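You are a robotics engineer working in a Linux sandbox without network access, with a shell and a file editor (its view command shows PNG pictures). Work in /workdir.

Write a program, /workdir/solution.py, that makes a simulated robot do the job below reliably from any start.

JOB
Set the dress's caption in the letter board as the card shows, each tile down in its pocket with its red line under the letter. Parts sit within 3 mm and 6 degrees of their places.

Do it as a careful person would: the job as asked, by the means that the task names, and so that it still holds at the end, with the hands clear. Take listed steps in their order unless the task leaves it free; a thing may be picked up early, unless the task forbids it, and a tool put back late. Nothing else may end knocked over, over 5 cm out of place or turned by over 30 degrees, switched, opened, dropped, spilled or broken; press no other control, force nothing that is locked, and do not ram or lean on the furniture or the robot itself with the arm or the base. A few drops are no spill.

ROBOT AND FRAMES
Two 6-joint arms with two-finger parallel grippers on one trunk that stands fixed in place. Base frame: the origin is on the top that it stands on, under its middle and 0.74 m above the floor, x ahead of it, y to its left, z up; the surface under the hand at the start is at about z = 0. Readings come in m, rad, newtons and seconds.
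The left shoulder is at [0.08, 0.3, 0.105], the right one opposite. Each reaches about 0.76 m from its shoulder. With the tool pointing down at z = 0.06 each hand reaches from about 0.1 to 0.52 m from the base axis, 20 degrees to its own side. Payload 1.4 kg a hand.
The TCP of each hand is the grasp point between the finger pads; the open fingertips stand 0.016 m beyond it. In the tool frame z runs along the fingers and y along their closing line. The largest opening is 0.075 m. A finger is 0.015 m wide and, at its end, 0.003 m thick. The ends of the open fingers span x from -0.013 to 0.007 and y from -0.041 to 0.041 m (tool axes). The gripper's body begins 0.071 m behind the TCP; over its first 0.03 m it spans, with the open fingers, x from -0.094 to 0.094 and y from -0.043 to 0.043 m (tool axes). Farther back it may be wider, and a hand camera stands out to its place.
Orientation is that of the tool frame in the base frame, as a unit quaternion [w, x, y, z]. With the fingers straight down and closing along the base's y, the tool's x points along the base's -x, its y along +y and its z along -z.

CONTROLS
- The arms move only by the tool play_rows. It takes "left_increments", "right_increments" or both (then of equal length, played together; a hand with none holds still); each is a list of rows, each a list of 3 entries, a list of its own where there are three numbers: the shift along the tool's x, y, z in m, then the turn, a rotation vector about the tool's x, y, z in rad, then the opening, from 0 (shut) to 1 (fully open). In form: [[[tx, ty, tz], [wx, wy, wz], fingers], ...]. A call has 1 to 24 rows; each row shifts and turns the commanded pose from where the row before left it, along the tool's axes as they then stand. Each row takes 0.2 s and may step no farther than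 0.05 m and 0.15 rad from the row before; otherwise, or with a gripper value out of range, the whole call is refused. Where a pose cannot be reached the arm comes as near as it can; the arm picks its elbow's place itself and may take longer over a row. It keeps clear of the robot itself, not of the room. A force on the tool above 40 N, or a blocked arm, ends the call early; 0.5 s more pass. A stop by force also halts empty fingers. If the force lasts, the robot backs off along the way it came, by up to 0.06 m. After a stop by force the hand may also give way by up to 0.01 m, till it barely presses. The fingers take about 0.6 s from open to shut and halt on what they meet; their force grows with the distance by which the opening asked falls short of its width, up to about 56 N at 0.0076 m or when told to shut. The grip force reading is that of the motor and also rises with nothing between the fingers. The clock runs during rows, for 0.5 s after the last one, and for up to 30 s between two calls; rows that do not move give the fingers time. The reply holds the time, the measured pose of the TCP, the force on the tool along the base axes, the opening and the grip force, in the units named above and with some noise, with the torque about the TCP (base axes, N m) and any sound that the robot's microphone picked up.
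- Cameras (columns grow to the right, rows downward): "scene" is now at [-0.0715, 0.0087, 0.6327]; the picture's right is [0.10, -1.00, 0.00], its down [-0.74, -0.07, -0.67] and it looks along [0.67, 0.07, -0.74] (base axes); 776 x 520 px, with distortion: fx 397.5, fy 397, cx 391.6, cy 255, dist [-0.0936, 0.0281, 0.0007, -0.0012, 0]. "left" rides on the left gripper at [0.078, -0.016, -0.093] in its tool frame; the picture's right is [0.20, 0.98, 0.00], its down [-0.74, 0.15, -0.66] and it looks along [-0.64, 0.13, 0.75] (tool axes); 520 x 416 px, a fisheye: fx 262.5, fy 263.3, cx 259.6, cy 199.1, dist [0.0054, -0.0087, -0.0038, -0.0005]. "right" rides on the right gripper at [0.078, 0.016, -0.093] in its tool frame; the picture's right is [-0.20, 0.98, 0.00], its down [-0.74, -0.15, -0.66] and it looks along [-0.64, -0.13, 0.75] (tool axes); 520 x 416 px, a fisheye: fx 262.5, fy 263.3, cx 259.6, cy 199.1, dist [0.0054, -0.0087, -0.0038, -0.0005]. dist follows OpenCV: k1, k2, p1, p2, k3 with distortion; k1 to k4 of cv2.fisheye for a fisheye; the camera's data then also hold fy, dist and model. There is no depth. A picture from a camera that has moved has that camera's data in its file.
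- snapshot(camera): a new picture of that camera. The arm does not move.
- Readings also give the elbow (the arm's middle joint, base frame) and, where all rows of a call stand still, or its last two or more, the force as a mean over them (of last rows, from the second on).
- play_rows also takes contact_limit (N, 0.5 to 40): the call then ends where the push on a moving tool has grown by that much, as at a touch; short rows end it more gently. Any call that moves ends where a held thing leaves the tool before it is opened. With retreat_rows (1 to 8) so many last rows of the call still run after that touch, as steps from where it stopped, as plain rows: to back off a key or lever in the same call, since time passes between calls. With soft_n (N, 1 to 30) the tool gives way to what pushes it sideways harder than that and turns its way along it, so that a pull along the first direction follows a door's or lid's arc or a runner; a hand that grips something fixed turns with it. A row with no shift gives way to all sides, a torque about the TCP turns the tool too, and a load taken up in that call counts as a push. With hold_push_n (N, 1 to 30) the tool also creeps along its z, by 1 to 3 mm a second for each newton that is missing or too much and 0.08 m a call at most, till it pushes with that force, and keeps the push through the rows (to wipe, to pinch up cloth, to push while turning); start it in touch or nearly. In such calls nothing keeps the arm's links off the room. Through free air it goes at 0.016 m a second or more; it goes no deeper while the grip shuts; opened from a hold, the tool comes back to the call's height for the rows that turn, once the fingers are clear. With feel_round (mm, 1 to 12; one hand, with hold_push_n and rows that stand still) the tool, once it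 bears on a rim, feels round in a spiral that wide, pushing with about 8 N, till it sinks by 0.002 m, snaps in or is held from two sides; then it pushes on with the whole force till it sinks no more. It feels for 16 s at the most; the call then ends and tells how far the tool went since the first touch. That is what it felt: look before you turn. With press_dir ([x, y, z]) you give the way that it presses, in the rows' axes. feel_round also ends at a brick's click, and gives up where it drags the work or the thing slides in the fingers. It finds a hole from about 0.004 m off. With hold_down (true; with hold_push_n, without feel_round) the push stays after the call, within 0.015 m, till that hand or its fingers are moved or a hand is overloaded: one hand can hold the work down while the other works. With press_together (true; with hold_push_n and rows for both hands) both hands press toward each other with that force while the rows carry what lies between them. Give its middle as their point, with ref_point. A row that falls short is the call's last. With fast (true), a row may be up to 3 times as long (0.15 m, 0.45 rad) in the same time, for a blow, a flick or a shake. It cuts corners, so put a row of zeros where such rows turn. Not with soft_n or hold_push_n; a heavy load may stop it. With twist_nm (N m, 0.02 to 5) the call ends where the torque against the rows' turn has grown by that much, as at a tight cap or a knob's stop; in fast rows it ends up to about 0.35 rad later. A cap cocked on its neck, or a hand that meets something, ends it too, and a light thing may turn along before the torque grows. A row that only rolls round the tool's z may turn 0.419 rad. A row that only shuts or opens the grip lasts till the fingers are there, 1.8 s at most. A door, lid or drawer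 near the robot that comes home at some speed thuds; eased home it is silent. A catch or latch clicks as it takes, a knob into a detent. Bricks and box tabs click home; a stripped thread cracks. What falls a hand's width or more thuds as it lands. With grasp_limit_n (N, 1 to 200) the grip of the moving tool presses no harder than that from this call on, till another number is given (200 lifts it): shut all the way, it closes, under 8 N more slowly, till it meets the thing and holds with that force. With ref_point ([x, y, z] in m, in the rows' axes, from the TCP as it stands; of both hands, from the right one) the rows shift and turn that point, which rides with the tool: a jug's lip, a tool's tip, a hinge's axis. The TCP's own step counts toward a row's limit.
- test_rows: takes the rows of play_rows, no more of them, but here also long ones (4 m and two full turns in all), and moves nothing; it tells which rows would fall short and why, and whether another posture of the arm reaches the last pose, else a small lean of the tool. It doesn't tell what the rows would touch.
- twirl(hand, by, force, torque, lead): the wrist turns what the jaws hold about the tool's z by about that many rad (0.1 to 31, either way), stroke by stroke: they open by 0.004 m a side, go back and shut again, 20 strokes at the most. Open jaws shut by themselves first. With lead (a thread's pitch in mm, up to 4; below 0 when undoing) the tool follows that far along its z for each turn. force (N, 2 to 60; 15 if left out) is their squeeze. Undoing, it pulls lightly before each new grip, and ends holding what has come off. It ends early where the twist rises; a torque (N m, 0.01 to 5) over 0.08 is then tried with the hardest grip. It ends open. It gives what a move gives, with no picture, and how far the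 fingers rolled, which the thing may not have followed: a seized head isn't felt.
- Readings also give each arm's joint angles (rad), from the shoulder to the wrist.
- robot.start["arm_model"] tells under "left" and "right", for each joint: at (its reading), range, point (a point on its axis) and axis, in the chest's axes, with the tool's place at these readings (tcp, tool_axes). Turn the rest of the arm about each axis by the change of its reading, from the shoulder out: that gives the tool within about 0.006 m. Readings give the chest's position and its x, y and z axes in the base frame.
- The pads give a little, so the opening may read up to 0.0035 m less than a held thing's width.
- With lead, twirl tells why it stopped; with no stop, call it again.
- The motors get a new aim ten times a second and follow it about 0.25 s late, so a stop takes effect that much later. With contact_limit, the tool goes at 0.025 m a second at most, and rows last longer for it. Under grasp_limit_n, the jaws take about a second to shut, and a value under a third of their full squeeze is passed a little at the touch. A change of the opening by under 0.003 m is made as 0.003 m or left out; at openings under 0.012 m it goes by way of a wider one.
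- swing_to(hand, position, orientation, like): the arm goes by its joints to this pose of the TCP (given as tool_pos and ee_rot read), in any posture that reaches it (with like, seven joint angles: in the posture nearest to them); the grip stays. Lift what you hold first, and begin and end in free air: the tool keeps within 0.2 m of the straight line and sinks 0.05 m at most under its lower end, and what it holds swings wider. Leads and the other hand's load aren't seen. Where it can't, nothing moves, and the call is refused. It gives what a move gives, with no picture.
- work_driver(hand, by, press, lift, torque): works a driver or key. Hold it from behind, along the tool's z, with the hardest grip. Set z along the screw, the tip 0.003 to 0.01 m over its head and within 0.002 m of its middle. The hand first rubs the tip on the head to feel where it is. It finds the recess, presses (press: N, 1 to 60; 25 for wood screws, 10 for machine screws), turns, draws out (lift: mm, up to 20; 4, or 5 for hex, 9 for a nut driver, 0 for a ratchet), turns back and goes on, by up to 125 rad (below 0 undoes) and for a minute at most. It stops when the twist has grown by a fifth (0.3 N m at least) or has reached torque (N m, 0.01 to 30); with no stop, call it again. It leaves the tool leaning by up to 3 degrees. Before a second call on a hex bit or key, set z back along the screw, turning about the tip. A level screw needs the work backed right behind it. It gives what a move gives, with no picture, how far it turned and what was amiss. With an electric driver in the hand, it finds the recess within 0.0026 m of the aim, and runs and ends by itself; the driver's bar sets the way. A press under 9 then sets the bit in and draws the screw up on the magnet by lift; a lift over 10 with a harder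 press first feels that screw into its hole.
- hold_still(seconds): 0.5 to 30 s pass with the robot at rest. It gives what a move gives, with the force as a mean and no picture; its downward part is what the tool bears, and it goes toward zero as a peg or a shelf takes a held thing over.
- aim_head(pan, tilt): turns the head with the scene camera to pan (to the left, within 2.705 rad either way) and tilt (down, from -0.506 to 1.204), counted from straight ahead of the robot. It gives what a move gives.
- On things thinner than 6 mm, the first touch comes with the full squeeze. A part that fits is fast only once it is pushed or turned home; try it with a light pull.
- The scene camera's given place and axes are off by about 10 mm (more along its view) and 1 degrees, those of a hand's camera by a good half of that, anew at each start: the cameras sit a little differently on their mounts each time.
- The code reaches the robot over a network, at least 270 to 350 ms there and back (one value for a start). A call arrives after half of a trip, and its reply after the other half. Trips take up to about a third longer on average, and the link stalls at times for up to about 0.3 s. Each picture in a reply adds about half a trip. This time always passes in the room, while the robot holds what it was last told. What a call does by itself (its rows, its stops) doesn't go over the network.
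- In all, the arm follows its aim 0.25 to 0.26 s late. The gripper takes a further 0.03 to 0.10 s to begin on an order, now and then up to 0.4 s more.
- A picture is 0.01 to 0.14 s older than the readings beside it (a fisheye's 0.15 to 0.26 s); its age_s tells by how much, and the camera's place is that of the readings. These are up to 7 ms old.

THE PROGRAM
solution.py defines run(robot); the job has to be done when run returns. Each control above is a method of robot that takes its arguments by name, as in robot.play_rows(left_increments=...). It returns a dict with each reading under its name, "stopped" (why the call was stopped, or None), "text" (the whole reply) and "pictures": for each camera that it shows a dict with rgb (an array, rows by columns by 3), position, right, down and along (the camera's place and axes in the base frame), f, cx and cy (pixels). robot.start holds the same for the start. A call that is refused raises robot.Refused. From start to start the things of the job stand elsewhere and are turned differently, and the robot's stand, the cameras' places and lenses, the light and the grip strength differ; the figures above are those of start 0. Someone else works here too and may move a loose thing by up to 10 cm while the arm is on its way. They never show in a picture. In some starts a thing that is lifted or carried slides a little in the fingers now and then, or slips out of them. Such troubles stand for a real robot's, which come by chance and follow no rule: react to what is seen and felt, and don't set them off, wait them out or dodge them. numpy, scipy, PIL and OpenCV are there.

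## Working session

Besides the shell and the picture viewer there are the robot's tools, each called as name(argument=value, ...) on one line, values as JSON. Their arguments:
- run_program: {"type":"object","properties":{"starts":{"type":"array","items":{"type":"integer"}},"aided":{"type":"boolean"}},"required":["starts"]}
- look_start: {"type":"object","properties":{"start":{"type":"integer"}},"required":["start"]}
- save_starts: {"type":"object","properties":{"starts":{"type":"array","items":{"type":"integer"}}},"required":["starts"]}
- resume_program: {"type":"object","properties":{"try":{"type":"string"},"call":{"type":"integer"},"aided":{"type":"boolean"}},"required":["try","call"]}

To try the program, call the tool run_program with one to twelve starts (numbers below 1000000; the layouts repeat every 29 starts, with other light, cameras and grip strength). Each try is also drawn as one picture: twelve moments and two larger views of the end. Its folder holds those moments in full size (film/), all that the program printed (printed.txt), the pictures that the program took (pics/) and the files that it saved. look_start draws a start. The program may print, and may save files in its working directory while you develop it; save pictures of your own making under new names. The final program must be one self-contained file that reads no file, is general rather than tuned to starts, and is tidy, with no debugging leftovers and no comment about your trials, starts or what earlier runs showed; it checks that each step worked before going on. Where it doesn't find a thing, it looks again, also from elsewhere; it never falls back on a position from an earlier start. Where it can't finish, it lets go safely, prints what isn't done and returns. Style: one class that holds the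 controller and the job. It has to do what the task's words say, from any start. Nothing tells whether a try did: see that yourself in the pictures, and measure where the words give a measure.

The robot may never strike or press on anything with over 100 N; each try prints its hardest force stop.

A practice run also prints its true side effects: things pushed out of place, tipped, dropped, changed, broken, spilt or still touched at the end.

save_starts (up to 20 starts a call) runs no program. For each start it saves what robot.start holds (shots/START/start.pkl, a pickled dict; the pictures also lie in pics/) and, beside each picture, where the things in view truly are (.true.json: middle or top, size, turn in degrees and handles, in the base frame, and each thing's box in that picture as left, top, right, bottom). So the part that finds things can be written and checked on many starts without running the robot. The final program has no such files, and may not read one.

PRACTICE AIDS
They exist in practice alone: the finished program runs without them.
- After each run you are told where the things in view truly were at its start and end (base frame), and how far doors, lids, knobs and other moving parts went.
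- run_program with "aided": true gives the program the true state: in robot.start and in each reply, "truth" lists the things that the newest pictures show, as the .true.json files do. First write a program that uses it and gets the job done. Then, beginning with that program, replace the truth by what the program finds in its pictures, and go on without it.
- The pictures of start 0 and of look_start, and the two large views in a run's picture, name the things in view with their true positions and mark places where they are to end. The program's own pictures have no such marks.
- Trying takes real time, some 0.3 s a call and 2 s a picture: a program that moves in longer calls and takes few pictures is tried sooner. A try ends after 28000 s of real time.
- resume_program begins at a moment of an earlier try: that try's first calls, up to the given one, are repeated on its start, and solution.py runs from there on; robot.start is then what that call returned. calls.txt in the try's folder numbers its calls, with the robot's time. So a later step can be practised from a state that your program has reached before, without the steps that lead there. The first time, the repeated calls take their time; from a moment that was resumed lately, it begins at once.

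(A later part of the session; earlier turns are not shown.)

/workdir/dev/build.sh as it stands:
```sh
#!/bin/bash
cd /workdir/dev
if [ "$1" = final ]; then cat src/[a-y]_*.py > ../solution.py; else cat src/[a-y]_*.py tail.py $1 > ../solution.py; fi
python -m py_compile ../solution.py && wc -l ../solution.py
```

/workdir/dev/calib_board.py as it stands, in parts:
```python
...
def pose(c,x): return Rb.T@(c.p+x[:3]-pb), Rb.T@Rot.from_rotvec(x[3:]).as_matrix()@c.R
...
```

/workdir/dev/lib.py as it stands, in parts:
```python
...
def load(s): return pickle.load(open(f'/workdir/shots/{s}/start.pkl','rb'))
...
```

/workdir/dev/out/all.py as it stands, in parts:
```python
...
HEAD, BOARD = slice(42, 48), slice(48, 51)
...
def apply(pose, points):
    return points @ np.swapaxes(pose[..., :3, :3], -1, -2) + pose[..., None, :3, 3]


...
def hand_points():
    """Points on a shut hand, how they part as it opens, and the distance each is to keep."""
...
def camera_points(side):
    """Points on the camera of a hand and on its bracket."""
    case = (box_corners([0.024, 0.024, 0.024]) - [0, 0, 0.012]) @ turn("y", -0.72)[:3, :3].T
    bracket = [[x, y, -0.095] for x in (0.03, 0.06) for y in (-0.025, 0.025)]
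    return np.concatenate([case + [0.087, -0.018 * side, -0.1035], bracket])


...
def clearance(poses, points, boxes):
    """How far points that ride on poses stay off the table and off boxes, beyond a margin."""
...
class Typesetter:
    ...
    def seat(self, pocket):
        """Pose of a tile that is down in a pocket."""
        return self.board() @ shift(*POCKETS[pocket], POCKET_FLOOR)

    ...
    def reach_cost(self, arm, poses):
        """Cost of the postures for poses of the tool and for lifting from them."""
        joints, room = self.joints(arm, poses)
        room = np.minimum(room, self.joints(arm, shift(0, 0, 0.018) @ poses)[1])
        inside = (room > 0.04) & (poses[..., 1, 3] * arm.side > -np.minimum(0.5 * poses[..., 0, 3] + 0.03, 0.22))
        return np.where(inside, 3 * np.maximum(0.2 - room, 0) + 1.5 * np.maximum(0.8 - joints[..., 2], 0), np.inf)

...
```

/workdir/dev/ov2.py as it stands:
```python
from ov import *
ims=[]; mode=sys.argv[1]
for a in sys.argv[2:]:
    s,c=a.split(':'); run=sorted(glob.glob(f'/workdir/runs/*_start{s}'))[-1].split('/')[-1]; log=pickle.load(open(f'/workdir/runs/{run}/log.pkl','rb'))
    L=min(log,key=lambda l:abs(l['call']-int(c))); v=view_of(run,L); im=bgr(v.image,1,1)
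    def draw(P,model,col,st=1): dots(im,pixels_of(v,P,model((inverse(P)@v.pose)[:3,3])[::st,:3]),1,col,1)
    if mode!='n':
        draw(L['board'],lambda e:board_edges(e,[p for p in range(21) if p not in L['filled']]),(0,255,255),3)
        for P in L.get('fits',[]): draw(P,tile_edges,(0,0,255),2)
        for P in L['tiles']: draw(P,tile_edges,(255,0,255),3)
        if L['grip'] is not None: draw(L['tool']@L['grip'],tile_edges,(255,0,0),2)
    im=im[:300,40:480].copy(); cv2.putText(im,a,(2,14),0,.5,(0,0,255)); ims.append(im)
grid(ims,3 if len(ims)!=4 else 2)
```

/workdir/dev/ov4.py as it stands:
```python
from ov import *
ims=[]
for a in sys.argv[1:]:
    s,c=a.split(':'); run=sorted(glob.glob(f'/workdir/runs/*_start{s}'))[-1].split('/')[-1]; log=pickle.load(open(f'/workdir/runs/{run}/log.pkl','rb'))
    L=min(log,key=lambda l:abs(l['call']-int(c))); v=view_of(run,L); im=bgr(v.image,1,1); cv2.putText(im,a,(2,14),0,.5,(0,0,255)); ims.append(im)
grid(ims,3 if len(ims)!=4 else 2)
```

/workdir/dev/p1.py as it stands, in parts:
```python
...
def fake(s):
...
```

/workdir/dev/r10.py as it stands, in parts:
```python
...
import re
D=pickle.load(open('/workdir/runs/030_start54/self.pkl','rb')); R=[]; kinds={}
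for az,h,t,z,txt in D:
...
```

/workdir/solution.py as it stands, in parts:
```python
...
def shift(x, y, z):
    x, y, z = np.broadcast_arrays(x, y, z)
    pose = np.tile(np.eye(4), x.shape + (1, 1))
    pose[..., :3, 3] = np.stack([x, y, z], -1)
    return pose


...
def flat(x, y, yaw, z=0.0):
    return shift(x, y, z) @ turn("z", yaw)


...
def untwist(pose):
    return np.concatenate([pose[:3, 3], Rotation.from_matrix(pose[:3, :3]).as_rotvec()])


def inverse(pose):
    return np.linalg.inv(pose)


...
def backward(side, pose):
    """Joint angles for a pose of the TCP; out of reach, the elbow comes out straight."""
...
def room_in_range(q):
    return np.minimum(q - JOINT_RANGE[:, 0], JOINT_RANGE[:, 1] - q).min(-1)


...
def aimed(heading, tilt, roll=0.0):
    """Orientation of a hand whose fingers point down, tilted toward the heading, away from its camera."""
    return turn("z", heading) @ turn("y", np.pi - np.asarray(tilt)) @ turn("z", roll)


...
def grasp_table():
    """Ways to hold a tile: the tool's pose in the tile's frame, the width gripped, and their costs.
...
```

```bash
cd /workdir/dev; cat > x5.py <<'E'
import pickle
def run(robot):
    robot.hold_still(seconds=0.5); out=[]; G=grasp_table()
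    for name,side,T in (('left',1,flat(.137,.228,np.radians(30))),('right',-1,flat(.141,-.241,np.radians(22))),('left',1,flat(.157,.227,np.radians(-139)))):
        robot.swing_to(hand=name,position=[.26,.3*side,.12],orientation=[0,0,1,0]); C=shift(.26,.3*side,.12)@aimed(0,0)
        rad=np.r_[T[:2,3]-[.06,.3*side],0]; rad/=np.linalg.norm(rad)
        def test(P,w):
            W=[C,shift(*(.14*rad+[0,0,.05]))@P,shift(*.14*rad)@P,shift(*-.03*rad)@P]; rows=[untwist(inverse(A)@B) for A,B in zip(W,W[1:])]
            try: return robot.test_rows(**{name+'_increments':[[v[:3].tolist(),v[3:].tolist(),float(w/.075)] for v in rows]})['text']
            except robot.Refused as e: return str(e)
        for k in np.flatnonzero(np.isfinite(G.to_insert)):
            P=T@G.pose[k]
            if room_in_range(backward(side,P))<.04 or abs(P[2,2])<.85: continue
            out.append((side,'g',int(k),P,rad,G.width[k]+.016,test(P,G.width[k]+.016)))
        for h,t,da in product(range(-120,121,30),(-15,0,15),(-90,90)):
            a=np.arctan2(rad[1],rad[0]); w=np.array([np.cos(a+np.radians(da)),np.sin(a+np.radians(da)),0])
            P=shift(*(T[:3,3]-.027*w+[0,0,.026]))@aimed(a+np.radians(h),np.radians(t))
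            if room_in_range(backward(side,P))<.04: continue
            out.append((side,'s',(h,t,da),P,rad,0,test(P,0)))
    pickle.dump(out,open('self.pkl','wb')); print(len(out))
E
cat src/[a-y]_*.py x5.py > ../solution.py
```

```text
(no output)
```

run_program(starts=[53])

```text
start 53: the program ran to its end; ended at 182 s after 519 calls; force stops 0; side effects: none; picture: runs/031_start53/film.png
truly, at the start (base frame, m): letter board middle [0.412, 0.044, 0.01], turned -92.0 degrees; letter tile middle [0.517, 0.427, 0.01], turned -119.0 degrees; letter tile middle [0.234, -0.217, 0.01], turned 78.0 degrees; letter tile middle [0.659, -0.272, 0.01], turned -142.0 degrees; letter tile middle [0.41, 0.268, 0.01], turned 58.0 degrees; letter tile middle [0.338, -0.149, 0.01], turned 166.0 degrees; letter tile middle [0.266, 0.225, 0.01], turned -61.0 degrees; letter tile middle [0.252, 0.116, 0.01], turned -30.0 degrees; letter tile middle [0.514, 0.248, 0.01], turned -174.0 degrees; letter tile middle [0.514, 0.318, 0.01], turned 165.0 degrees; letter tile middle [0.378, 0.401, 0.01], turned 73.0 degrees; letter tile middle [0.575, -0.048, 0.01], turned -72.0 degrees; letter tile middle [0.24, 0.03, 0.01], turned 54.0 degrees; letter tile middle [0.542, -0.161, 0.01], turned -179.0 degrees; letter tile middle [0.595, -0.124, 0.01], turned -155.0 degrees; letter tile middle [0.137, 0.228, 0.01], turned 30.0 degrees
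truly, at the end (base frame, m): letter board middle [0.412, 0.044, 0.01], turned -92.0 degrees; letter tile middle [0.234, -0.217, 0.01], turned 78.0 degrees; letter tile middle [0.659, -0.272, 0.01], turned -142.0 degrees; letter tile middle [0.41, 0.268, 0.01], turned 58.0 degrees; letter tile middle [0.338, -0.149, 0.01], turned 166.0 degrees; letter tile middle [0.266, 0.225, 0.01], turned -61.0 degrees; letter tile middle [0.252, 0.116, 0.01], turned -30.0 degrees; letter tile middle [0.514, 0.248, 0.01], turned -174.0 degrees; letter tile middle [0.514, 0.318, 0.01], turned 165.0 degrees; letter tile middle [0.378, 0.401, 0.01], turned 73.0 degrees; letter tile middle [0.575, -0.048, 0.01], turned -72.0 degrees; letter tile middle [0.24, 0.03, 0.01], turned 54.0 degrees; letter tile middle [0.542, -0.161, 0.01], turned -179.0 degrees; letter tile middle [0.595, -0.124, 0.01], turned -155.0 degrees; letter tile middle [0.137, 0.228, 0.01], turned 30.0 degrees; letter tile middle [0.446, -0.363, 0.01], turned 76.0 degrees
515
```

```bash
cd /workdir/dev; ./build.sh; cat > r14.py <<'E'
from lib import *
import re
o=pickle.load(open('/workdir/runs/031_start53/self.pkl','rb')); G=grasp_table(); hand,part=hand_points()
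star=lambda s:[(flat(0.06,0.3*s,a),[.097,.097,.169]) for a in (0,np.pi/4)]+[(shift(.06,.3*s,0),[.091,.2,.04])]
old=lambda s:[(shift(0.06,0.3*s,0),z) for z in ([0.085,0.085,0.16],[0.1,0.24,0.025])]
rows=[]
for side,kind,k,P,rad,w,txt in o:
    m=re.search(r'fall short: row ([\d, ]+) \((.*)',txt)
    if not m: spare=30
    elif m[1]=='3' and 'body' in m[2]: spare=30-1e3*float(re.search(r'short by ([\d.]+) m',m[2])[1])
    else: spare=np.nan
    pts=np.concatenate([hand+w*part,camera_points(side)])
    rows.append((side,kind,k,P,w,spare,1e3*clearance(P[None],pts,star(side))[0],1e3*clearance(P[None],pts,old(side))[0],txt,rad))
pickle.dump(rows,open('out/self2.pkl','wb'))
key=None
for r in rows:
    side,kind,k,P,w,spare,a,b,txt,rad=r
    if kind=='g':
        kk=(side,round(rad[0],2),int(G.quarter[k])); t=round(np.degrees(np.arccos(-G.pose[k,2,2]))*np.sign(-G.pose[k][2,0]))
        if kk!=key: print('\n',kk,'h',round(np.degrees(np.arctan2(-P[1,0],-P[0,0])-np.arctan2(rad[1],rad[0])+np.pi)%360-180),end=': '); key=kk; last=None
        if t!=last and t%10 in(5,): print(f' t{t}:',end='')
        last=t
        if t%10==5: print(f'{spare:.0f}/{a:.0f}',end=' ')
    else:
        if key!=(side,'s',round(rad[0],2)): key=(side,'s',round(rad[0],2)); print('\n',key,end=' ')
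        if spare>0: print(k,f'{spare:.0f}/{a:.0f}',end=' ')
E
python r14.py
```

```text
1749 ../solution.py

 (1, np.float64(0.73), 0) h 73:  t-25:3/4 
 (1, np.float64(0.73), 1) h 163:  t-25:nan/-46 
 (1, np.float64(0.73), 2) h -107:  t-25:-71/-17 
 (1, np.float64(0.73), 3) h -17:  t-25:-7/-6 
 (1, np.float64(0.73), 0) h 73:  t-25:-1/2 
 (1, np.float64(0.73), 1) h 163:  t-25:nan/-46 
 (1, np.float64(0.73), 2) h -107:  t-25:-71/-13 
 (1, np.float64(0.73), 3) h -17:  t-25:-13/-7 
 (1, np.float64(0.73), 0) h 73:  t-25:-6/-1 
 (1, np.float64(0.73), 1) h 163:  t-25:nan/-44 
 (1, np.float64(0.73), 2) h -107:  t-25:-71/-13 
 (1, np.float64(0.73), 3) h -17:  t-25:-16/-8 
 (1, np.float64(0.73), 1) h 163:  t-25:nan/-45 
 (1, np.float64(0.73), 3) h -17:  t-25:-20/-11 
 (1, np.float64(0.73), 0) h 73: 
 (1, np.float64(0.73), 1) h 163: 
 (1, np.float64(0.73), 2) h -107: 
 (1, np.float64(0.73), 3) h -17: 
 (1, np.float64(0.73), 0) h 73: 
 (1, np.float64(0.73), 1) h 163: 
 (1, np.float64(0.73), 2) h -107: 
 (1, np.float64(0.73), 3) h -17: 
 (1, np.float64(0.73), 0) h 73: 
 (1, np.float64(0.73), 1) h 163: 
 (1, np.float64(0.73), 2) h -107: 
 (1, np.float64(0.73), 3) h -17: 
 (1, np.float64(0.73), 0) h 73:  t-15:-9/4 
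 (1, np.float64(0.73), 1) h 163:  t-15:nan/-42 
 (1, np.float64(0.73), 2) h -107:  t-15:-68/-12 
 (1, np.float64(0.73), 3) h -17:  t-15:-30/-18 
 (1, np.float64(0.73), 0) h 73:  t-15:-13/-0 
 (1, np.float64(0.73), 2) h -107:  t-15:-70/-11 
 (1, np.float64(0.73), 3) h -17:  t-15:-35/-22 
 (1, np.float64(0.73), 0) h 73:  t-15:-16/-4 
 (1, np.float64(0.73), 2) h -107:  t-15:-70/-12 
 (1, np.float64(0.73), 3) h -17:  t-15:-39/-26 -43/-29 
 (1, np.float64(0.73), 0) h 73: 
 (1, np.float64(0.73), 2) h -107: 
 (1, np.float64(0.73), 3) h -17: 
 (1, np.float64(0.73), 0) h 73: 
 (1, np.float64(0.73), 2) h -107: 
 (1, np.float64(0.73), 3) h -17: 
 (1, np.float64(0.73), 0) h 73: 
 (1, np.float64(0.73), 2) h -107: 
 (1, np.float64(0.73), 3) h -17: 
 (1, np.float64(0.73), 0) h 73:  t-5:-19/-6 
 (1, np.float64(0.73), 2) h -107:  t-5:-54/-13 
 (1, np.float64(0.73), 3) h -17:  t-5:-49/-34 
 (1, np.float64(0.73), 0) h 73:  t-5:-21/-11 
 (1, np.float64(0.73), 2) h -107:  t-5:-52/-11 
 (1, np.float64(0.73), 3) h -17:  t-5:-53/-38 
 (1, np.float64(0.73), 0) h 73:  t-5:-24/-13 
 (1, np.float64(0.73), 2) h -107:  t-5:-49/-9 
 (1, np.float64(0.73), 3) h -17:  t-5:-57/-42 -60/-46 
 (1, np.float64(0.73), 0) h 73: 
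 (1, np.float64(0.73), 2) h -107: 
 (1, np.float64(0.73), 3) h -17: 
 (1, np.float64(0.73), 0) h 73: 
 (1, np.float64(0.73), 2) h -107: 
 (1, np.float64(0.73), 3) h -17: 
 (1, np.float64(0.73), 0) h 73: 
 (1, np.float64(0.73), 2) h -107: 
 (1, np.float64(0.73), 3) h -17: 
 (1, np.float64(0.73), 0) h 73:  t5:-27/-12 
 (1, np.float64(0.73), 2) h -107:  t5:-39/-8 
 (1, np.float64(0.73), 3) h -17:  t5:-67/-48 
 (1, np.float64(0.73), 0) h 73:  t5:-28/-10 
 (1, np.float64(0.73), 2) h -107:  t5:-34/-10 
 (1, np.float64(0.73), 3) h -17:  t5:-73/-51 
 (1, np.float64(0.73), 0) h 73:  t5:-29/-7 
 (1, np.float64(0.73), 2) h -107:  t5:-34/-10 
 (1, np.float64(0.73), 3) h -17:  t5:-77/-47 -81/-46 
 (1, np.float64(0.73), 0) h 73: 
 (1, np.float64(0.73), 2) h -107: 
 (1, np.float64(0.73), 3) h -17: 
 (1, np.float64(0.73), 0) h 73: 
 (1, np.float64(0.73), 2) h -107: 
 (1, np.float64(0.73), 3) h -17: 
 (1, np.float64(0.73), 0) h 73: 
 (1, np.float64(0.73), 2) h -107: 
 (1, np.float64(0.73), 3) h -17: 
 (1, np.float64(0.73), 0) h 73:  t15:-30/-6 
 (1, np.float64(0.73), 2) h -107:  t15:-33/-12 
 (1, np.float64(0.73), 3) h -17:  t15:-90/-48 
 (1, np.float64(0.73), 0) h 73:  t15:-32/-9 
 (1, np.float64(0.73), 2) h -107:  t15:-33/-13 
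 (1, np.float64(0.73), 3) h -17:  t15:-94/-51 
 (1, np.float64(0.73), 0) h 73:  t15:-32/-12 
 (1, np.float64(0.73), 2) h -107:  t15:-33/-9 
 (1, np.float64(0.73), 3) h -17:  t15:-98/-47 -102/-46 
 (1, np.float64(0.73), 0) h 73: 
 (1, np.float64(0.73), 3) h -17: 
 (1, np.float64(0.73), 0) h 73: 
 (1, np.float64(0.73), 3) h -17: 
 (1, np.float64(0.73), 0) h 73: 
 (1, np.float64(0.73), 3) h -17: 
 (1, np.float64(0.73), 0) h 73:  t25:-31/-14 
 (1, np.float64(0.73), 3) h -17:  t25:-103/-47 
 (1, np.float64(0.73), 0) h 73:  t25:-31/-11 
 (1, np.float64(0.73), 3) h -17:  t25:-107/-47 
 (1, np.float64(0.73), 0) h 73:  t25:-34/-9 
 (1, np.float64(0.73), 3) h -17:  t25:-111/-44 -115/-42 
 (1, np.float64(0.73), 0) h 73: 
 (1, np.float64(0.73), 3) h -17: 
 (1, np.float64(0.73), 0) h 73: 
 (1, np.float64(0.73), 3) h -17: 
 (1, np.float64(0.73), 0) h 73: 
 (1, np.float64(0.73), 3) h -17: 
 (1, 's', np.float64(0.73)) (30, -15, -90) 2/-11 (30, -15, 90) 30/1 (30, 0, 90) 8/-9 (60, -15, -90) 30/5 (60, 0, -90) 10/-6 
 (-1, np.float64(0.81), 0) h -14:  t-25:8/-5 
 (-1, np.float64(0.81), 1) h 76:  t-25:-28/-12 
 (-1, np.float64(0.81), 3) h -104:  t-25:-33/-10 
 (-1, np.float64(0.81), 0) h -14:  t-25:4/-7 
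 (-1, np.float64(0.81), 1) h 76:  t-25:-28/-13 
 (-1, np.float64(0.81), 3) h -104:  t-25:-33/-9 
 (-1, np.float64(0.81), 0) h -14:  t-25:0/-7 
 (-1, np.float64(0.81), 1) h 76:  t-25:-28/-13 
 (-1, np.float64(0.81), 3) h -104:  t-25:-31/-11 
 (-1, np.float64(0.81), 1) h 76:  t-25:-29/-12 
 (-1, np.float64(0.81), 3) h -104:  t-25:-31/-10 
 (-1, np.float64(0.81), 0) h -14: 
 (-1, np.float64(0.81), 1) h 76: 
 (-1, np.float64(0.81), 3) h -104: 
 (-1, np.float64(0.81), 0) h -14: 
 (-1, np.float64(0.81), 1) h 76: 
 (-1, np.float64(0.81), 2) h 166: 
 (-1, np.float64(0.81), 3) h -104: 
 (-1, np.float64(0.81), 0) h -14: 
 (-1, np.float64(0.81), 1) h 76: 
 (-1, np.float64(0.81), 2) h 166: 
 (-1, np.float64(0.81), 3) h -104: 
 (-1, np.float64(0.81), 1) h 76: 
 (-1, np.float64(0.81), 3) h -104: 
 (-1, np.float64(0.81), 0) h -14:  t-15:-8/-16 
 (-1, np.float64(0.81), 1) h 76:  t-15:-28/-8 
 (-1, np.float64(0.81), 2) h 166:  t-15:nan/-41 
 (-1, np.float64(0.81), 3) h -104:  t-15:-35/-11 
 (-1, np.float64(0.81), 0) h -14:  t-15:-12/-18 
 (-1, np.float64(0.81), 1) h 76:  t-15:-28/-10 
 (-1, np.float64(0.81), 3) h -104:  t-15:-35/-10 
 (-1, np.float64(0.81), 0) h -14:  t-15:-14/-18 
 (-1, np.float64(0.81), 1) h 76:  t-15:-28/-10 
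 (-1, np.float64(0.81), 3) h -104:  t-15:-35/-11 
 (-1, np.float64(0.81), 1) h 76:  t-15:-29/-9 
 (-1, np.float64(0.81), 3) h -104:  t-15:-35/-11 
 (-1, np.float64(0.81), 0) h -14: 
 (-1, np.float64(0.81), 1) h 76: 
 (-1, np.float64(0.81), 3) h -104: 
 (-1, np.float64(0.81), 0) h -14: 
 (-1, np.float64(0.81), 1) h 76: 
 (-1, np.float64(0.81), 3) h -104: 
 (-1, np.float64(0.81), 0) h -14: 
 (-1, np.float64(0.81), 1) h 76: 
 (-1, np.float64(0.81), 3) h -104: 
 (-1, np.float64(0.81), 1) h 76: 
 (-1, np.float64(0.81), 3) h -104: 
 (-1, np.float64(0.81), 0) h -14:  t-5:-25/-26 
 (-1, np.float64(0.81), 1) h 76:  t-5:-28/-10 
 (-1, np.float64(0.81), 3) h -104:  t-5:-36/-11 
 (-1, np.float64(0.81), 0) h -14:  t-5:-29/-28 
 (-1, np.float64(0.81), 1) h 76:  t-5:-28/-9 
 (-1, np.float64(0.81), 3) h -104:  t-5:-36/-11 
 (-1, np.float64(0.81), 0) h -14:  t-5:-33/-27 
 (-1, np.float64(0.81), 1) h 76:  t-5:-29/-7 
 (-1, np.float64(0.81), 3) h -104:  t-5:-36/-10 
 (-1, np.float64(0.81), 1) h 76:  t-5:-29/-8 
 (-1, np.float64(0.81), 3) h -104:  t-5:-36/-11 
 (-1, np.float64(0.81), 0) h -14: 
 (-1, np.float64(0.81), 1) h 76: 
 (-1, np.float64(0.81), 3) h -104: 
 (-1, np.float64(0.81), 0) h -14: 
 (-1, np.float64(0.81), 1) h 76: 
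 (-1, np.float64(0.81), 3) h -104: 
 (-1, np.float64(0.81), 0) h -14: 
 (-1, np.float64(0.81), 1) h 76: 
 (-1, np.float64(0.81), 3) h -104: 
 (-1, np.float64(0.81), 1) h 76: 
 (-1, np.float64(0.81), 3) h -104: 
 (-1, np.float64(0.81), 0) h -14:  t5:-46/-26 
 (-1, np.float64(0.81), 1) h 76:  t5:-30/-5 
 (-1, np.float64(0.81), 3) h -104:  t5:-37/-10 
 (-1, np.float64(0.81), 0) h -14:  t5:-50/-30 
 (-1, np.float64(0.81), 1) h 76:  t5:-30/-8 
 (-1, np.float64(0.81), 3) h -104:  t5:-37/-11 
 (-1, np.float64(0.81), 0) h -14:  t5:-54/-35 
 (-1, np.float64(0.81), 1) h 76:  t5:-32/-11 
 (-1, np.float64(0.81), 3) h -104:  t5:-37/-8 
 (-1, np.float64(0.81), 1) h 76:  t5:-32/-10 
 (-1, np.float64(0.81), 3) h -104:  t5:-36/-11 
 (-1, np.float64(0.81), 0) h -14: 
 (-1, np.float64(0.81), 1) h 76: 
 (-1, np.float64(0.81), 3) h -104: 
 (-1, np.float64(0.81), 0) h -14: 
 (-1, np.float64(0.81), 1) h 76: 
 (-1, np.float64(0.81), 3) h -104: 
 (-1, np.float64(0.81), 0) h -14: 
 (-1, np.float64(0.81), 1) h 76: 
 (-1, np.float64(0.81), 3) h -104: 
 (-1, np.float64(0.81), 1) h 76: 
 (-1, np.float64(0.81), 3) h -104: 
 (-1, np.float64(0.81), 0) h -14:  t15:-65/-40 
 (-1, np.float64(0.81), 1) h 76:  t15:-33/-11 
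 (-1, np.float64(0.81), 3) h -104:  t15:-37/-10 
 (-1, np.float64(0.81), 0) h -14:  t15:-69/-45 
 (-1, np.float64(0.81), 1) h 76:  t15:-33/-9 
 (-1, np.float64(0.81), 3) h -104:  t15:-35/-12 
 (-1, np.float64(0.81), 0) h -14:  t15:-72/-49 
 (-1, np.float64(0.81), 1) h 76:  t15:-35/-11 
 (-1, np.float64(0.81), 3) h -104:  t15:-35/-10 
 (-1, np.float64(0.81), 1) h 76:  t15:-35/-11 
 (-1, np.float64(0.81), 3) h -104:  t15:-35/-11 
 (-1, np.float64(0.81), 0) h -14: 
 (-1, np.float64(0.81), 1) h 76: 
 (-1, np.float64(0.81), 3) h -104: 
 (-1, np.float64(0.81), 0) h -14: 
 (-1, np.float64(0.81), 1) h 76: 
 (-1, np.float64(0.81), 0) h -14: 
 (-1, np.float64(0.81), 1) h 76: 
 (-1, np.float64(0.81), 0) h -14:  t25:-83/-51 
 (-1, np.float64(0.81), 1) h 76:  t25:-33/-11 
 (-1, np.float64(0.81), 0) h -14:  t25:-87/-46 
 (-1, np.float64(0.81), 1) h 76:  t25:-35/-10 
 (-1, np.float64(0.81), 0) h -14:  t25:-91/-42 
 (-1, np.float64(0.81), 1) h 76:  t25:-35/-11 -35/-10 
 (-1, np.float64(0.81), 0) h -14: 
 (-1, np.float64(0.81), 1) h 76: 
 (-1, np.float64(0.81), 0) h -14: 
 (-1, np.float64(0.81), 1) h 76: 
 (-1, np.float64(0.81), 0) h -14: 
 (-1, np.float64(0.81), 1) h 76: 
 (-1, 's', np.float64(0.81)) (-60, -15, 90) 30/5 (-60, 0, 90) 3/-13 (-30, -15, -90) 22/1 (-30, 0, -90) 3/-11 
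 (1, np.float64(0.8), 0) h -102:  t-25:-43/-12 
 (1, np.float64(0.8), 1) h -12:  t-25:9/5 
 (1, np.float64(0.8), 2) h 78:  t-25:11/9 
 (1, np.float64(0.8), 3) h 168:  t-25:nan/-50 
 (1, np.float64(0.8), 0) h -102:  t-25:-44/-9 
 (1, np.float64(0.8), 1) h -12:  t-25:4/1 
 (1, np.float64(0.8), 2) h 78:  t-25:7/9 
 (1, np.float64(0.8), 3) h 168:  t-25:nan/-50 
 (1, np.float64(0.8), 0) h -102:  t-25:-44/-9 
 (1, np.float64(0.8), 1) h -12:  t-25:0/-2 
 (1, np.float64(0.8), 2) h 78:  t-25:4/9 
 (1, np.float64(0.8), 1) h -12:  t-25:-4/-5 
 (1, np.float64(0.8), 0) h -102: 
 (1, np.float64(0.8), 1) h -12: 
 (1, np.float64(0.8), 2) h 78: 
 (1, np.float64(0.8), 0) h -102: 
 (1, np.float64(0.8), 1) h -12: 
 (1, np.float64(0.8), 2) h 78: 
 (1, np.float64(0.8), 0) h -102: 
 (1, np.float64(0.8), 1) h -12: 
 (1, np.float64(0.8), 2) h 78: 
 (1, np.float64(0.8), 1) h -12: 
 (1, np.float64(0.8), 0) h -102:  t-15:-40/-6 
 (1, np.float64(0.8), 1) h -12:  t-15:-15/-13 
 (1, np.float64(0.8), 2) h 78:  t-15:0/9 
 (1, np.float64(0.8), 0) h -102:  t-15:-42/-6 
 (1, np.float64(0.8), 1) h -12:  t-15:-19/-17 
 (1, np.float64(0.8), 2) h 78:  t-15:-2/9 
 (1, np.float64(0.8), 0) h -102:  t-15:-42/-3 
 (1, np.float64(0.8), 1) h -12:  t-15:-25/-18 
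 (1, np.float64(0.8), 2) h 78:  t-15:-5/8 
 (1, np.float64(0.8), 1) h -12:  t-15:-27/-18 
 (1, np.float64(0.8), 0) h -102: 
 (1, np.float64(0.8), 1) h -12: 
 (1, np.float64(0.8), 2) h 78: 
 (1, np.float64(0.8), 0) h -102: 
 (1, np.float64(0.8), 1) h -12: 
 (1, np.float64(0.8), 2) h 78: 
 (1, np.float64(0.8), 0) h -102: 
 (1, np.float64(0.8), 1) h -12: 
 (1, np.float64(0.8), 2) h 78: 
 (1, np.float64(0.8), 1) h -12: 
 (1, np.float64(0.8), 0) h -102:  t-5:-30/-1 
 (1, np.float64(0.8), 1) h -12:  t-5:-34/-30 
 (1, np.float64(0.8), 2) h 78:  t-5:-6/7 
 (1, np.float64(0.8), 0) h -102:  t-5:-27/1 
 (1, np.float64(0.8), 1) h -12:  t-5:-38/-33 
 (1, np.float64(0.8), 2) h 78:  t-5:-8/3 
 (1, np.float64(0.8), 0) h -102:  t-5:-24/1 
 (1, np.float64(0.8), 1) h -12:  t-5:-44/-33 
 (1, np.float64(0.8), 2) h 78:  t-5:-9/-1 
 (1, np.float64(0.8), 1) h -12:  t-5:-46/-33 
 (1, np.float64(0.8), 0) h -102: 
 (1, np.float64(0.8), 1) h -12: 
 (1, np.float64(0.8), 2) h 78: 
 (1, np.float64(0.8), 0) h -102: 
 (1, np.float64(0.8), 1) h -12: 
 (1, np.float64(0.8), 2) h 78: 
 (1, np.float64(0.8), 0) h -102: 
 (1, np.float64(0.8), 1) h -12: 
 (1, np.float64(0.8), 2) h 78: 
 (1, np.float64(0.8), 1) h -12: 
 (1, np.float64(0.8), 0) h -102:  t5:-16/3 
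 (1, np.float64(0.8), 1) h -12:  t5:-53/-47 
 (1, np.float64(0.8), 2) h 78:  t5:-12/-2 
 (1, np.float64(0.8), 0) h -102:  t5:-14/3 
 (1, np.float64(0.8), 1) h -12:  t5:-58/-49 
 (1, np.float64(0.8), 2) h 78:  t5:-12/1 
 (1, np.float64(0.8), 0) h -102:  t5:-14/-0 
 (1, np.float64(0.8), 1) h -12:  t5:-62/-47 
 (1, np.float64(0.8), 2) h 78:  t5:-13/4 
 (1, np.float64(0.8), 1) h -12:  t5:-66/-43 
 (1, np.float64(0.8), 0) h -102: 
 (1, np.float64(0.8), 1) h -12: 
 (1, np.float64(0.8), 2) h 78: 
 (1, np.float64(0.8), 0) h -102: 
 (1, np.float64(0.8), 1) h -12: 
 (1, np.float64(0.8), 2) h 78: 
 (1, np.float64(0.8), 0) h -102: 
 (1, np.float64(0.8), 1) h -12: 
 (1, np.float64(0.8), 2) h 78: 
 (1, np.float64(0.8), 1) h -12: 
 (1, np.float64(0.8), 0) h -102:  t15:-14/-2 
 (1, np.float64(0.8), 1) h -12:  t15:-73/-47 
 (1, np.float64(0.8), 2) h 78:  t15:-15/5 
 (1, np.float64(0.8), 0) h -102:  t15:-14/1 
 (1, np.float64(0.8), 1) h -12:  t15:-79/-48 
 (1, np.float64(0.8), 2) h 78:  t15:-15/5 
 (1, np.float64(0.8), 0) h -102:  t15:-14/2 
 (1, np.float64(0.8), 1) h -12:  t15:-83/-48 
 (1, np.float64(0.8), 2) h 78:  t15:-15/2 
 (1, np.float64(0.8), 1) h -12:  t15:-87/-47 
 (1, np.float64(0.8), 0) h -102: 
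 (1, np.float64(0.8), 1) h -12: 
 (1, np.float64(0.8), 2) h 78: 
 (1, np.float64(0.8), 0) h -102: 
 (1, np.float64(0.8), 1) h -12: 
 (1, np.float64(0.8), 2) h 78: 
 (1, np.float64(0.8), 0) h -102: 
 (1, np.float64(0.8), 1) h -12: 
 (1, np.float64(0.8), 2) h 78: 
 (1, np.float64(0.8), 1) h -12:  t25:-88/-47 
 (1, np.float64(0.8), 2) h 78:  t25:-15/0 
 (1, np.float64(0.8), 1) h -12:  t25:-92/-47 
 (1, np.float64(0.8), 2) h 78:  t25:-15/-1 
 (1, np.float64(0.8), 1) h -12:  t25:-97/-47 
 (1, np.float64(0.8), 2) h 78:  t25:-15/1 
 (1, np.float64(0.8), 1) h -12:  t25:-101/-46 
 (1, np.float64(0.8), 2) h 78: 
 (1, np.float64(0.8), 1) h -12: 
 (1, np.float64(0.8), 2) h 78: 
 (1, np.float64(0.8), 1) h -12: 
 (1, np.float64(0.8), 2) h 78: 
 (1, np.float64(0.8), 1) h -12: 
 (1, 's', np.float64(0.8)) (-60, -15, -90) 6/9 (0, -15, 90) 15/0 (30, -15, -90) 17/-4 (30, -15, 90) 30/9 (30, 0, 90) 23/10 (30, 15, 90) 8/-8 (60, -15, -90) 30/9 (60, -15, 90) 9/9 (60, 0, -90) 25/1 (60, 15, -90) 4/3 (90, -15, -90) 4/9 
```

```bash
cd /workdir/dev; cat > r15.py <<'E'
from lib import *
from scipy.optimize import differential_evolution
R=np.load('out/self.npy'); hand,part=hand_points()
a=np.radians(R[:,0]); P=list(shift(.06+R[:,4]*np.cos(a),.3+R[:,4]*np.sin(a),R[:,3])@aimed(a+np.radians(R[:,1]),np.radians(R[:,2]))); Wd=[.058]*len(P); S=[1]*len(P)
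for side,kind,k,p,w,spare,_,_,txt,rad in pickle.load(open('out/self2.pkl','rb'))[::2]:
    if np.isfinite(spare) and spare<29: P.append(shift(*-rad*spare/1e3)@p); Wd.append(w); S.append(side)
P,Wd,S=map(np.array,(P,Wd,S)); print(len(P))
# distance of each hand point to column axis / plate at the boundary
pts=np.array([np.concatenate([hand+w*part,camera_points(s)]) for w,s in zip(Wd,S)])
W=apply(P,pts)-np.c_[S*0+.06,.3*S,S*0][:,None]
n=len(hand); grp=np.zeros(pts.shape[1],int); z=pts[0,:,2]
grp[:n][(part[:,1]==0)&(z[:n]>-.1)]=1; grp[:n][z[:n]<-.1]=2; grp[n:n+8]=3; grp[n+8:]=4
def D(x):
    r=np.hypot(W[...,0],W[...,1]); d=np.hypot(np.maximum(r-x[0],0),np.maximum(W[...,2]-x[1],0))
    e=np.linalg.norm(np.maximum(np.abs(W)-x[2:5],0),axis=-1)
    return np.minimum(d,e)-x[5:10][grp]
f=lambda x:np.abs(D(x).min(1)).mean()
r=differential_evolution(f,[(.02,.06),(.1,.2),(.02,.06),(.06,.13),(.0,.04)]+[(0,.04)]*5,maxiter=60,popsize=6,seed=0,polish=False)
G=D(r.x); print(r.x.round(3),np.percentile(G.min(1)*1e3,(0,3,10,50,90,97,100)).round(),np.bincount(grp[G.argmin(1)]))
E
time python r15.py
```

```text
459
[0.024 0.14  0.06  0.087 0.04  0.004 0.04  0.011 0.035 0.013] [-26. -13.  -7.   0.   8.  11.  37.] [135 184   0 140]
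real	0m17.109s
user	0m14.239s
sys	0m3.037s
```

```bash
cd /workdir/dev; cat > r16.py <<'E'
exec(open('r15.py').read().split('# distance')[0])
import re
F=np.c_[S*0+.06,.3*S]
def D(x):
    x=x.reshape(-1,3); p=apply(P,np.c_[x[:,0],0*x[:,0],x[:,1]]); return np.linalg.norm(p[...,:2]-F[:,None],axis=-1)-x[:,2]
for n in (1,2,3):
    r=differential_evolution(lambda x:np.abs(D(x).min(1)).mean(),[(-.1,.1),(-.2,.02),(.04,.16)]*n,maxiter=150,popsize=10,seed=0,polish=False)
    G=D(r.x); print(r.x.round(3),np.percentile(G.min(1)*1e3,(0,3,10,50,90,97,100)).round(),np.bincount(G.argmin(1)))
for t in (-25,-30,-35,-40):
    print(t,[round(float(room_in_range(backward(1,shift(.06+r,.3,.027)@aimed(np.radians(h),np.radians(t))))),2) for r in (.1,.13) for h in (0,20,45,75)])
o=pickle.load(open('/workdir/runs/030_start54/self.pkl','rb'))+pickle.load(open('/workdir/runs/031_start53/self.pkl','rb'))
import collections
for t,n in collections.Counter(re.sub(r'\d\.\d+|joint [\d, ]+','#',x[-1]) for x in o).most_common(12): print(n,t[:210])
E
time python r16.py
```

```text
459
[ 0.011 -0.123  0.132] [-42. -40. -33.  -0.  25.  32.  72.] [459]
[-0.029 -0.029  0.132  0.079 -0.105  0.088] [-36. -28. -23.   0.  12.  26.  72.] [289 170]
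[ 0.079 -0.104  0.089 -0.033 -0.039  0.133 -0.001 -0.036  0.064] [-36. -28. -23.   0.  12.  25.  72.] [170 289]
-25 [0.37, 0.37, 0.39, 0.42, 0.36, 0.36, 0.4, 0.45]
-30 [0.33, 0.34, 0.37, 0.41, 0.31, 0.32, 0.36, 0.43]
-35 [0.3, 0.31, 0.34, 0.39, 0.26, 0.27, 0.32, 0.41]
-40 [0.26, 0.27, 0.31, 0.37, 0.21, 0.23, 0.28, 0.38]
494 left hand would fall short: row 3 (row 3: the arm would meet the robot's body; short by # m and # rad; no clear posture reaches the last pose from here)
163 right hand would fall short: row 3 (row 3: the arm would meet the robot's body; short by # m and # rad; no clear posture reaches the last pose from here)
31 left hand would fall short: row 1, 3 (row 1: #at its end (1 is at the shoulder); short by # m and # rad; no clear posture reaches the last pose from here)
24 left hand would fall short: row 1, 2, 3 (row 1: #at its end (1 is at the shoulder); short by # m and # rad; no clear posture reaches the last pose from here)
18 left hand would fall short: row 3 (row 3: the arm would meet the robot's body; short by # m and # rad; no clear posture reaches the last pose from here; it does with the tool turned by [-#, #, #] rad about the 
15 left hand would fall short: row 2, 3 (row 2: the arm would meet the robot's body; short by # m and # rad; no clear posture reaches the last pose from here)
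14 left hand would fall short: row 3 (row 3: the arm would meet the robot's body; short by # m and # rad; no clear posture reaches the last pose from here; it does with the tool turned by [#, #, #] rad about the b
10 left hand would fall short: row 1, 2, 3 (row 1: the arm would meet the robot's body; short by # m and # rad; no clear posture reaches the last pose from here)
5 left hand would fall short: row 3 (row 3: the arm would meet the robot's body; short by # m and # rad; no clear posture reaches the last pose from here; it does with the tool turned by [#, #, -#] rad about the 
5 every row is in reach
4 right hand would fall short: row 3 (row 3: the arm would meet the robot's body; short by # m and # rad; no clear posture reaches the last pose from here; it does with the tool turned by [-#, #, #] rad about the
3 right hand would fall short: row 1, 2, 3 (row 1: #at its end (1 is at the shoulder); short by # m and # rad; no clear posture reaches the last pose from here)
real	0m1.111s
user	0m1.249s
sys	0m0.048s
```

```bash
cd /workdir/dev; cat > r17.py <<'E'
from p1 import *
for s in range(29):
    J=fake(s); G=J.grasps; tilt=(np.degrees(np.arccos(-G.pose[:,2,2]))*np.sign(-G.pose[:,2,0])).round().astype(int); o=[]
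    for p in J.glyphs:
        c=np.min([J.reach_cost(a,J.seat(p)@G.pose) for a in J.arms]+G.to_insert,0); o.append((round(float(c.min()),1),int(tilt[c.argmin()])))
    o.sort(reverse=True)
    if o[0][0]>.3: print(s,J.state[BOARD][:2].round(2),o[:6])
E
python r17.py 2>&1 | grep -v guessed; grep -hE "PICK.*tilt(35|4[0-9]) .*-> [0-9]" ../runs/02[0-3]_*/trace.txt | wc -l;  for f in ../runs/02[0-3]_*/trace.txt; do awk -v f=$(basename $(dirname $f)) '/PICK/{t=$0} /INSERT/{ match(t,/tilt-?[0-9]+/); k=substr(t,RSTART+4,RLENGTH-4); n[k]++; if($NF=="False") b[k]++ } /align False|press False/{match(t,/tilt-?[0-9]+/); k=substr(t,RSTART+4,RLENGTH-4); r[k]++} END{for(k in n) print k,n[k],b[k]+0,r[k]+0}' $f; done | awk '{n[$1]+=$2;b[$1]+=$3;r[$1]+=$4} END{for(k in n) print k,n[k],b[k],r[k]}' | sort -n
```

```text
0 [0.48 0.  ] [(0.6, -25), (0.3, -20), (0.3, -20), (0.1, 20), (0.1, 15), (0.1, 15)]
2 [0.49 0.04] [(0.6, 30), (0.4, 25), (0.4, -20), (0.2, 25), (0.2, -15), (0.1, 15)]
5 [ 0.54 -0.05] [(1.2, 40), (0.9, 35), (0.8, 30), (0.6, 30), (0.6, 30), (0.4, 25)]
6 [0.52 0.  ] [(0.9, 35), (0.6, 30), (0.6, 30), (0.5, 25), (0.4, 25), (0.4, -25)]
7 [0.47 0.01] [(0.4, 25), (0.3, 20), (0.2, -15), (0.1, 15), (0.1, 15), (0.1, -15)]
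8 [0.55 0.05] [(1.7, 45), (1.3, 40), (1.2, 40), (0.9, 35), (0.9, 35), (0.6, 30)]
9 [ 0.52 -0.01] [(0.9, 35), (0.6, 30), (0.6, 30), (0.4, 25), (0.4, 25), (0.3, 20)]
12 [0.52 0.05] [(0.9, 35), (0.6, 30), (0.6, 30), (0.4, 25), (0.4, 20), (0.4, -15)]
14 [ 0.48 -0.02] [(0.4, 25), (0.4, -20), (0.2, -15), (0.1, 15), (0.1, 15), (0.1, -15)]
16 [ 0.54 -0.02] [(2.9, 53), (1.9, 49), (1.9, 49), (1.6, 46), (1.0, 40), (1.0, 40)]
18 [0.53 0.05] [(0.9, 35), (0.9, 35), (0.6, 30), (0.5, 25), (0.4, 25), (0.4, 25)]
19 [0.53 0.05] [(0.9, 35), (0.9, 35), (0.6, 30), (0.5, 25), (0.4, 25), (0.4, 25)]
20 [0.48 0.05] [(0.5, 25), (0.3, -20), (0.2, -15), (0.1, 20), (0.1, 15), (0.1, -15)]
22 [0.44 0.  ] [(0.7, 35), (0.4, 30), (0.3, 25), (0.2, 25), (0.1, 20), (0.1, 20)]
23 [0.48 0.05] [(0.5, 25), (0.3, -20), (0.2, -15), (0.1, 20), (0.1, 15), (0.1, -15)]
26 [0.48 0.  ] [(0.6, -25), (0.3, -20), (0.3, -20), (0.1, 20), (0.1, 15), (0.1, 15)]
27 [0.48 0.05] [(0.5, 25), (0.3, -20), (0.2, -15), (0.1, 20), (0.1, 15), (0.1, -15)]
28 [ 0.53 -0.05] [(0.9, 35), (0.9, 35), (0.6, 30), (0.6, 30), (0.5, 25), (0.4, 25)]
90
-25 5 0 0
-20 7 0 0
-15 21 0 0
-10 8 0 0
-5 27 0 0
0 14 0 0
5 16 0 0
10 27 0 0
15 38 0 0
20 19 0 0
25 41 2 7
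30 31 2 8
35 46 2 3
40 15 1 3
43 14 0 1
45 1 0 0
46 2 1 1
49 5 1 3
```

```bash
cd /workdir/dev; awk '$1>=155 && $1<=213' ../runs/023_start53/trace.txt | sed -E 's/ +/ /g' | cut -c1-120; cat ov3.py; cat ov.py | head -30
```

```text
 155 look l board True 0.70 232 [ 0.6 -0.2 0.2 0.3 -0.2 -0.0]
 155 tile clear 1.00 60 [-0.5 -0.1 -0.5 -0.2 0.5 0.1]
 155 offset [-0.5 -0.1 -0.3 -0.2 0.5 0.1]
 155 CHECK 3 ok
 155 INSERT 3 True
 155 PICK L [ 657.7 -276.1 -0.8] right q2 tilt40 inc0 w38 -> 2 cost 1.3
 162 look r board False None 
 163 nudge 1 [-1.3 -1.2 -3.4] lead [1.3 1.3 3.5]
 164 look r board False None 
 164 tile clear 0.71 70 [ 0.6 0.5 -0.1 0.0 0.0 0.4]
 165 nudge 1 [-0.6 -0.9 -1.0] lead [0.6 0.9 1.0]
 166 look r board False None 
 166 tile clear 0.80 35 [-1.2 0.8 0.2 -0.0 0.0 -0.5]
 169 look r board False None 
 169 tile found 0.52 29 [-0.2 0.5 0.1 0.0 0.1 0.0]
 169 picked True 0.0372 [-2.5 0.5 1.3 0.0 0.3 0.0]
 172 look r board True 0.76 182 [-0.4 0.7 0.9 -0.1 0.4 -0.2]
 172 tile found 0.54 30 [ 0.1 0.4 -0.3 0.0 -0.6 -0.0]
 174 nudge 1 [0.6 0.0 0.0] lead [-0.4 0.1 0.2]
 175 look r board True 0.55 124 [-0.6 -0.2 0.4 0.0 0.1 0.1]
 175 tile clear 0.74 26 [-8.8 0.4 -5.6 -0.6 -5.5 -0.4]
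 175 offset [-8.1 0.9 5.4 -0.7 -5.6 -0.6]
 176 nudge 1 [ 0.0 -0.1 -1.9] lead [0.0 0.4 2.8]
 177 look r board True 0.53 115 [-0.3 0.5 0.3 0.2 0.2 -0.1]
 177 tile found 0.69 49 [ 6.3 0.5 -0.4 -0.4 3.3 2.1]
 177 offset [ 7.0 -0.6 7.6 -0.0 2.7 2.4]
 178 nudge 1 [ 0.0 -0.0 0.5] lead [ 0.1 0.3 -0.1]
 179 look r board True 0.57 130 [-1.2 -0.8 -0.0 -0.0 0.2 0.1]
 179 tile clear 0.77 43 [ 0.9 0.4 0.2 -0.0 0.1 -0.1]
 179 offset [ 2.1 0.9 10.5 0.6 0.1 -2.2]
 180 nudge 1 [-0.2 -0.6 -0.8] lead [0.2 1.0 1.2]
 181 look r board True 0.57 132 [0.9 1.0 0.1 0.2 0.1 0.0]
 181 tile found 0.54 53 [ 4.7 0.4 0.4 -0.5 3.0 2.1]
 181 offset [ 4.7 -1.2 10.1 -0.6 2.9 1.9]
 181 align False
 185 look r board True 0.73 182 [-1.6 -0.5 -0.3 -0.2 0.3 0.2]
 185 tile found 0.84 68 [-3.4 0.4 -0.3 0.4 -2.1 0.1]
 188 nudge 2 [0.3 0.1 0.1] lead [-0.3 0.4 1.6]
 189 look r board True 0.58 131 [-0.0 0.3 0.8 0.0 0.1 -0.0]
 189 tile clear 0.74 26 [-8.7 0.0 -5.8 -0.8 -5.9 -0.4]
 189 offset [-8.5 -0.4 5.3 -1.2 -6.2 -0.3]
 190 nudge 1 [-0.8 -0.3 -0.8] lead [1.0 1.0 3.2]
 191 look r board True 0.52 114 [-0.1 0.6 0.4 0.3 0.2 0.1]
 191 tile clear 0.88 30 [-9.7 -0.1 -1.5 -0.6 -5.5 -0.2]
 191 offset [-9.0 -1.7 8.2 -0.2 -6.1 -0.0]
 193 nudge 2 [0.6 5.0 5.2] lead [-0.6 -7.6 -6.7]
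 194 look r board True 0.37 56 [ 1.2 1.0 0.0 0.0 0.0 -0.1]
 194 tile found 0.70 32 [ 0.7 0.9 3.9 1.8 -12.0 1.7]
 194 offset [ -6.3 -0.1 23.9 3.6 -10.3 2.9]
 196 MISHAP
 196 nudge 2 [ 6.6 3.5 25.7] lead [-0.4 -0.3 -1.6]
 197 look r board False None 
 197 tile found 0.57 26 [-0.5 0.5 0.4 0.1 0.5 0.0]
 197 align False
 198 INSERT 2 False
 199 MISHAP
 199 TRAVEL FAILED right [ 561.3 -283.9 66.6] [ 52.0 216.9 -207.0 4.0 58.4 6.1]
 200 look r board True 0.81 308 [ 0.6 0.9 -0.6 -0.2 -0.4 0.0]
 200 tile clear 0.72 33 [-9.1 0.8 -4.1 -0.5 -4.6 -0.3]
 201 MISHAP
 201 TRAVEL FAILED right [ 551.7 -319.1 66.8] [ 22.9 243.7 -186.6 4.1 63.0 6.5]
 202 look r board True 0.80 303 [-0.4 -0.0 -0.3 -0.2 -0.1 0.3]
 202 tile clear 0.72 33 [ 0.1 0.7 -0.1 0.1 -0.1 0.0]
 205 look r board False None 
 205 tile found 0.50 23 [ 0.4 0.2 -0.5 0.0 -0.9 0.0]
 207 MISHAP
 210 look r board False None 
 210 PUT DOWN
 210 PICK L [ 597.5 -241.8 0.0] right q2 tilt30 inc0 w38 -> 2 cost 1.3
 213 look r board False None 
 213 LOSE L [ 597.5 -241.8 0.0]
 213 picked False 0.058 
from ov import *
ims=[]; mode=sys.argv[1]; k=3
for a in sys.argv[2:]:
    s,c=a.split(':'); run=sorted(glob.glob(f'/workdir/runs/*_start{s}'))[-1].split('/')[-1]; log=pickle.load(open(f'/workdir/runs/{run}/log.pkl','rb'))
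    L=min(log,key=lambda l:abs(l['call']-int(c))); v=view_of(run,L); im=bgr(v.image,k,.9)
    def draw(P,model,col,st=1): dots(im,pixels_of(v,P,model((inverse(P)@v.pose)[:3,3])[::st,:3]),k,col,1)
    if mode!='n':
        draw(L['board'],lambda e:board_edges(e,[p for p in range(21) if p not in L['filled']]),(0,255,255),1)
        for P in L.get('fits',[]): draw(P,tile_edges,(0,0,255),1)
    P=L['fits'][-1] if L.get('fits') else L['tool']; x,y=np.int32(pixels_of(v,P,np.array([[0,0,.01]]))[0]*k); x=np.clip(x,210,im.shape[1]-210); y=np.clip(y,150,im.shape[0]-150)
    im=im[y-150:y+150,x-210:x+210].copy(); cv2.putText(im,a,(2,14),0,.5,(0,0,255)); ims.append(im)
grid(ims,3 if len(ims)!=4 else 2)
from lib import *
_IDX={}
def pic(run,L):
    if run not in _IDX: _IDX[run]=[(f,json.load(open(f))) for f in sorted(glob.glob(f'/workdir/runs/{run}/pics/*.json'),key=lambda f:int(os.path.basename(f).split('_')[0]))]
    f,j=min(_IDX[run],key=lambda x:np.abs(np.array(x[1]['position'])-L['told'][:3,3]).sum()+np.abs(np.array(x[1]['along'])-L['told'][:3,2]).sum()+1e-9*abs(int(os.path.basename(x[0]).split('_')[0])-L['call']))
    j=dict(j); j['rgb']=cv2.imread(f[:-4]+'png')[...,::-1]; return j
def view_of(run,L):
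    v=make_view(pic(run,L)); v.pose=L['pose']
    v.hand=shadow(v,[apply(inverse(L['mount']),p) for p in hand_shapes(L['width'])],3); v.image*=L.get('gains',np.float32(.95)); return v
if __name__=='__main__':
    run=sys.argv[1]; mode=sys.argv[2]; log=pickle.load(open(f'/workdir/runs/{run}/log.pkl','rb')); ims=[]
    for c in map(int,sys.argv[3:]):
        L=min(log,key=lambda l:abs(l['call']-c)); v=view_of(run,L); k=4 if mode=='z' else 1; im=bgr(v.image,k,.9)
        def draw(P,model,col): dots(im,pixels_of(v,P,model((inverse(P)@v.pose)[:3,3])[:,:3]),k,col,1 if k==1 else 2)
        if mode!='n':
            draw(L['board'],lambda e:board_edges(e,[p for p in range(21) if p not in L['filled']]),(0,255,255))
            if L['grip'] is not None: draw(L['tool']@L['grip'],tile_edges,(255,0,0))
            for P in L.get('fits',[]): draw(P,tile_edges,(0,0,255))
            for P in L['tiles']: draw(P,tile_edges,(255,0,255))
        if mode=='z':
            im=im[400:900,820:1300]
        cv2.putText(im,str(L['call']),(2,14),0,.5,(0,0,255)); ims.append(im)
    grid(ims,3 if len(ims)!=4 else 2)
```

```bash
cd /workdir/dev; sed -i "s|run=sorted(glob.glob(f'/workdir/runs/\*_start{s}'))\[-1\].split('/')\[-1\]|run=sorted(glob.glob(f'/workdir/runs/*_start{s}/log.pkl'))[-1].split('/')[-2]|" ov2.py ov3.py ov4.py; grep -c "log.pkl'))\[-1\]" ov2.py ov3.py ov4.py; python ov3.py f 53:169 53:172 53:175 53:177 53:185 53:189
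```

```text
ov2.py:1
ov3.py:1
ov4.py:1
```

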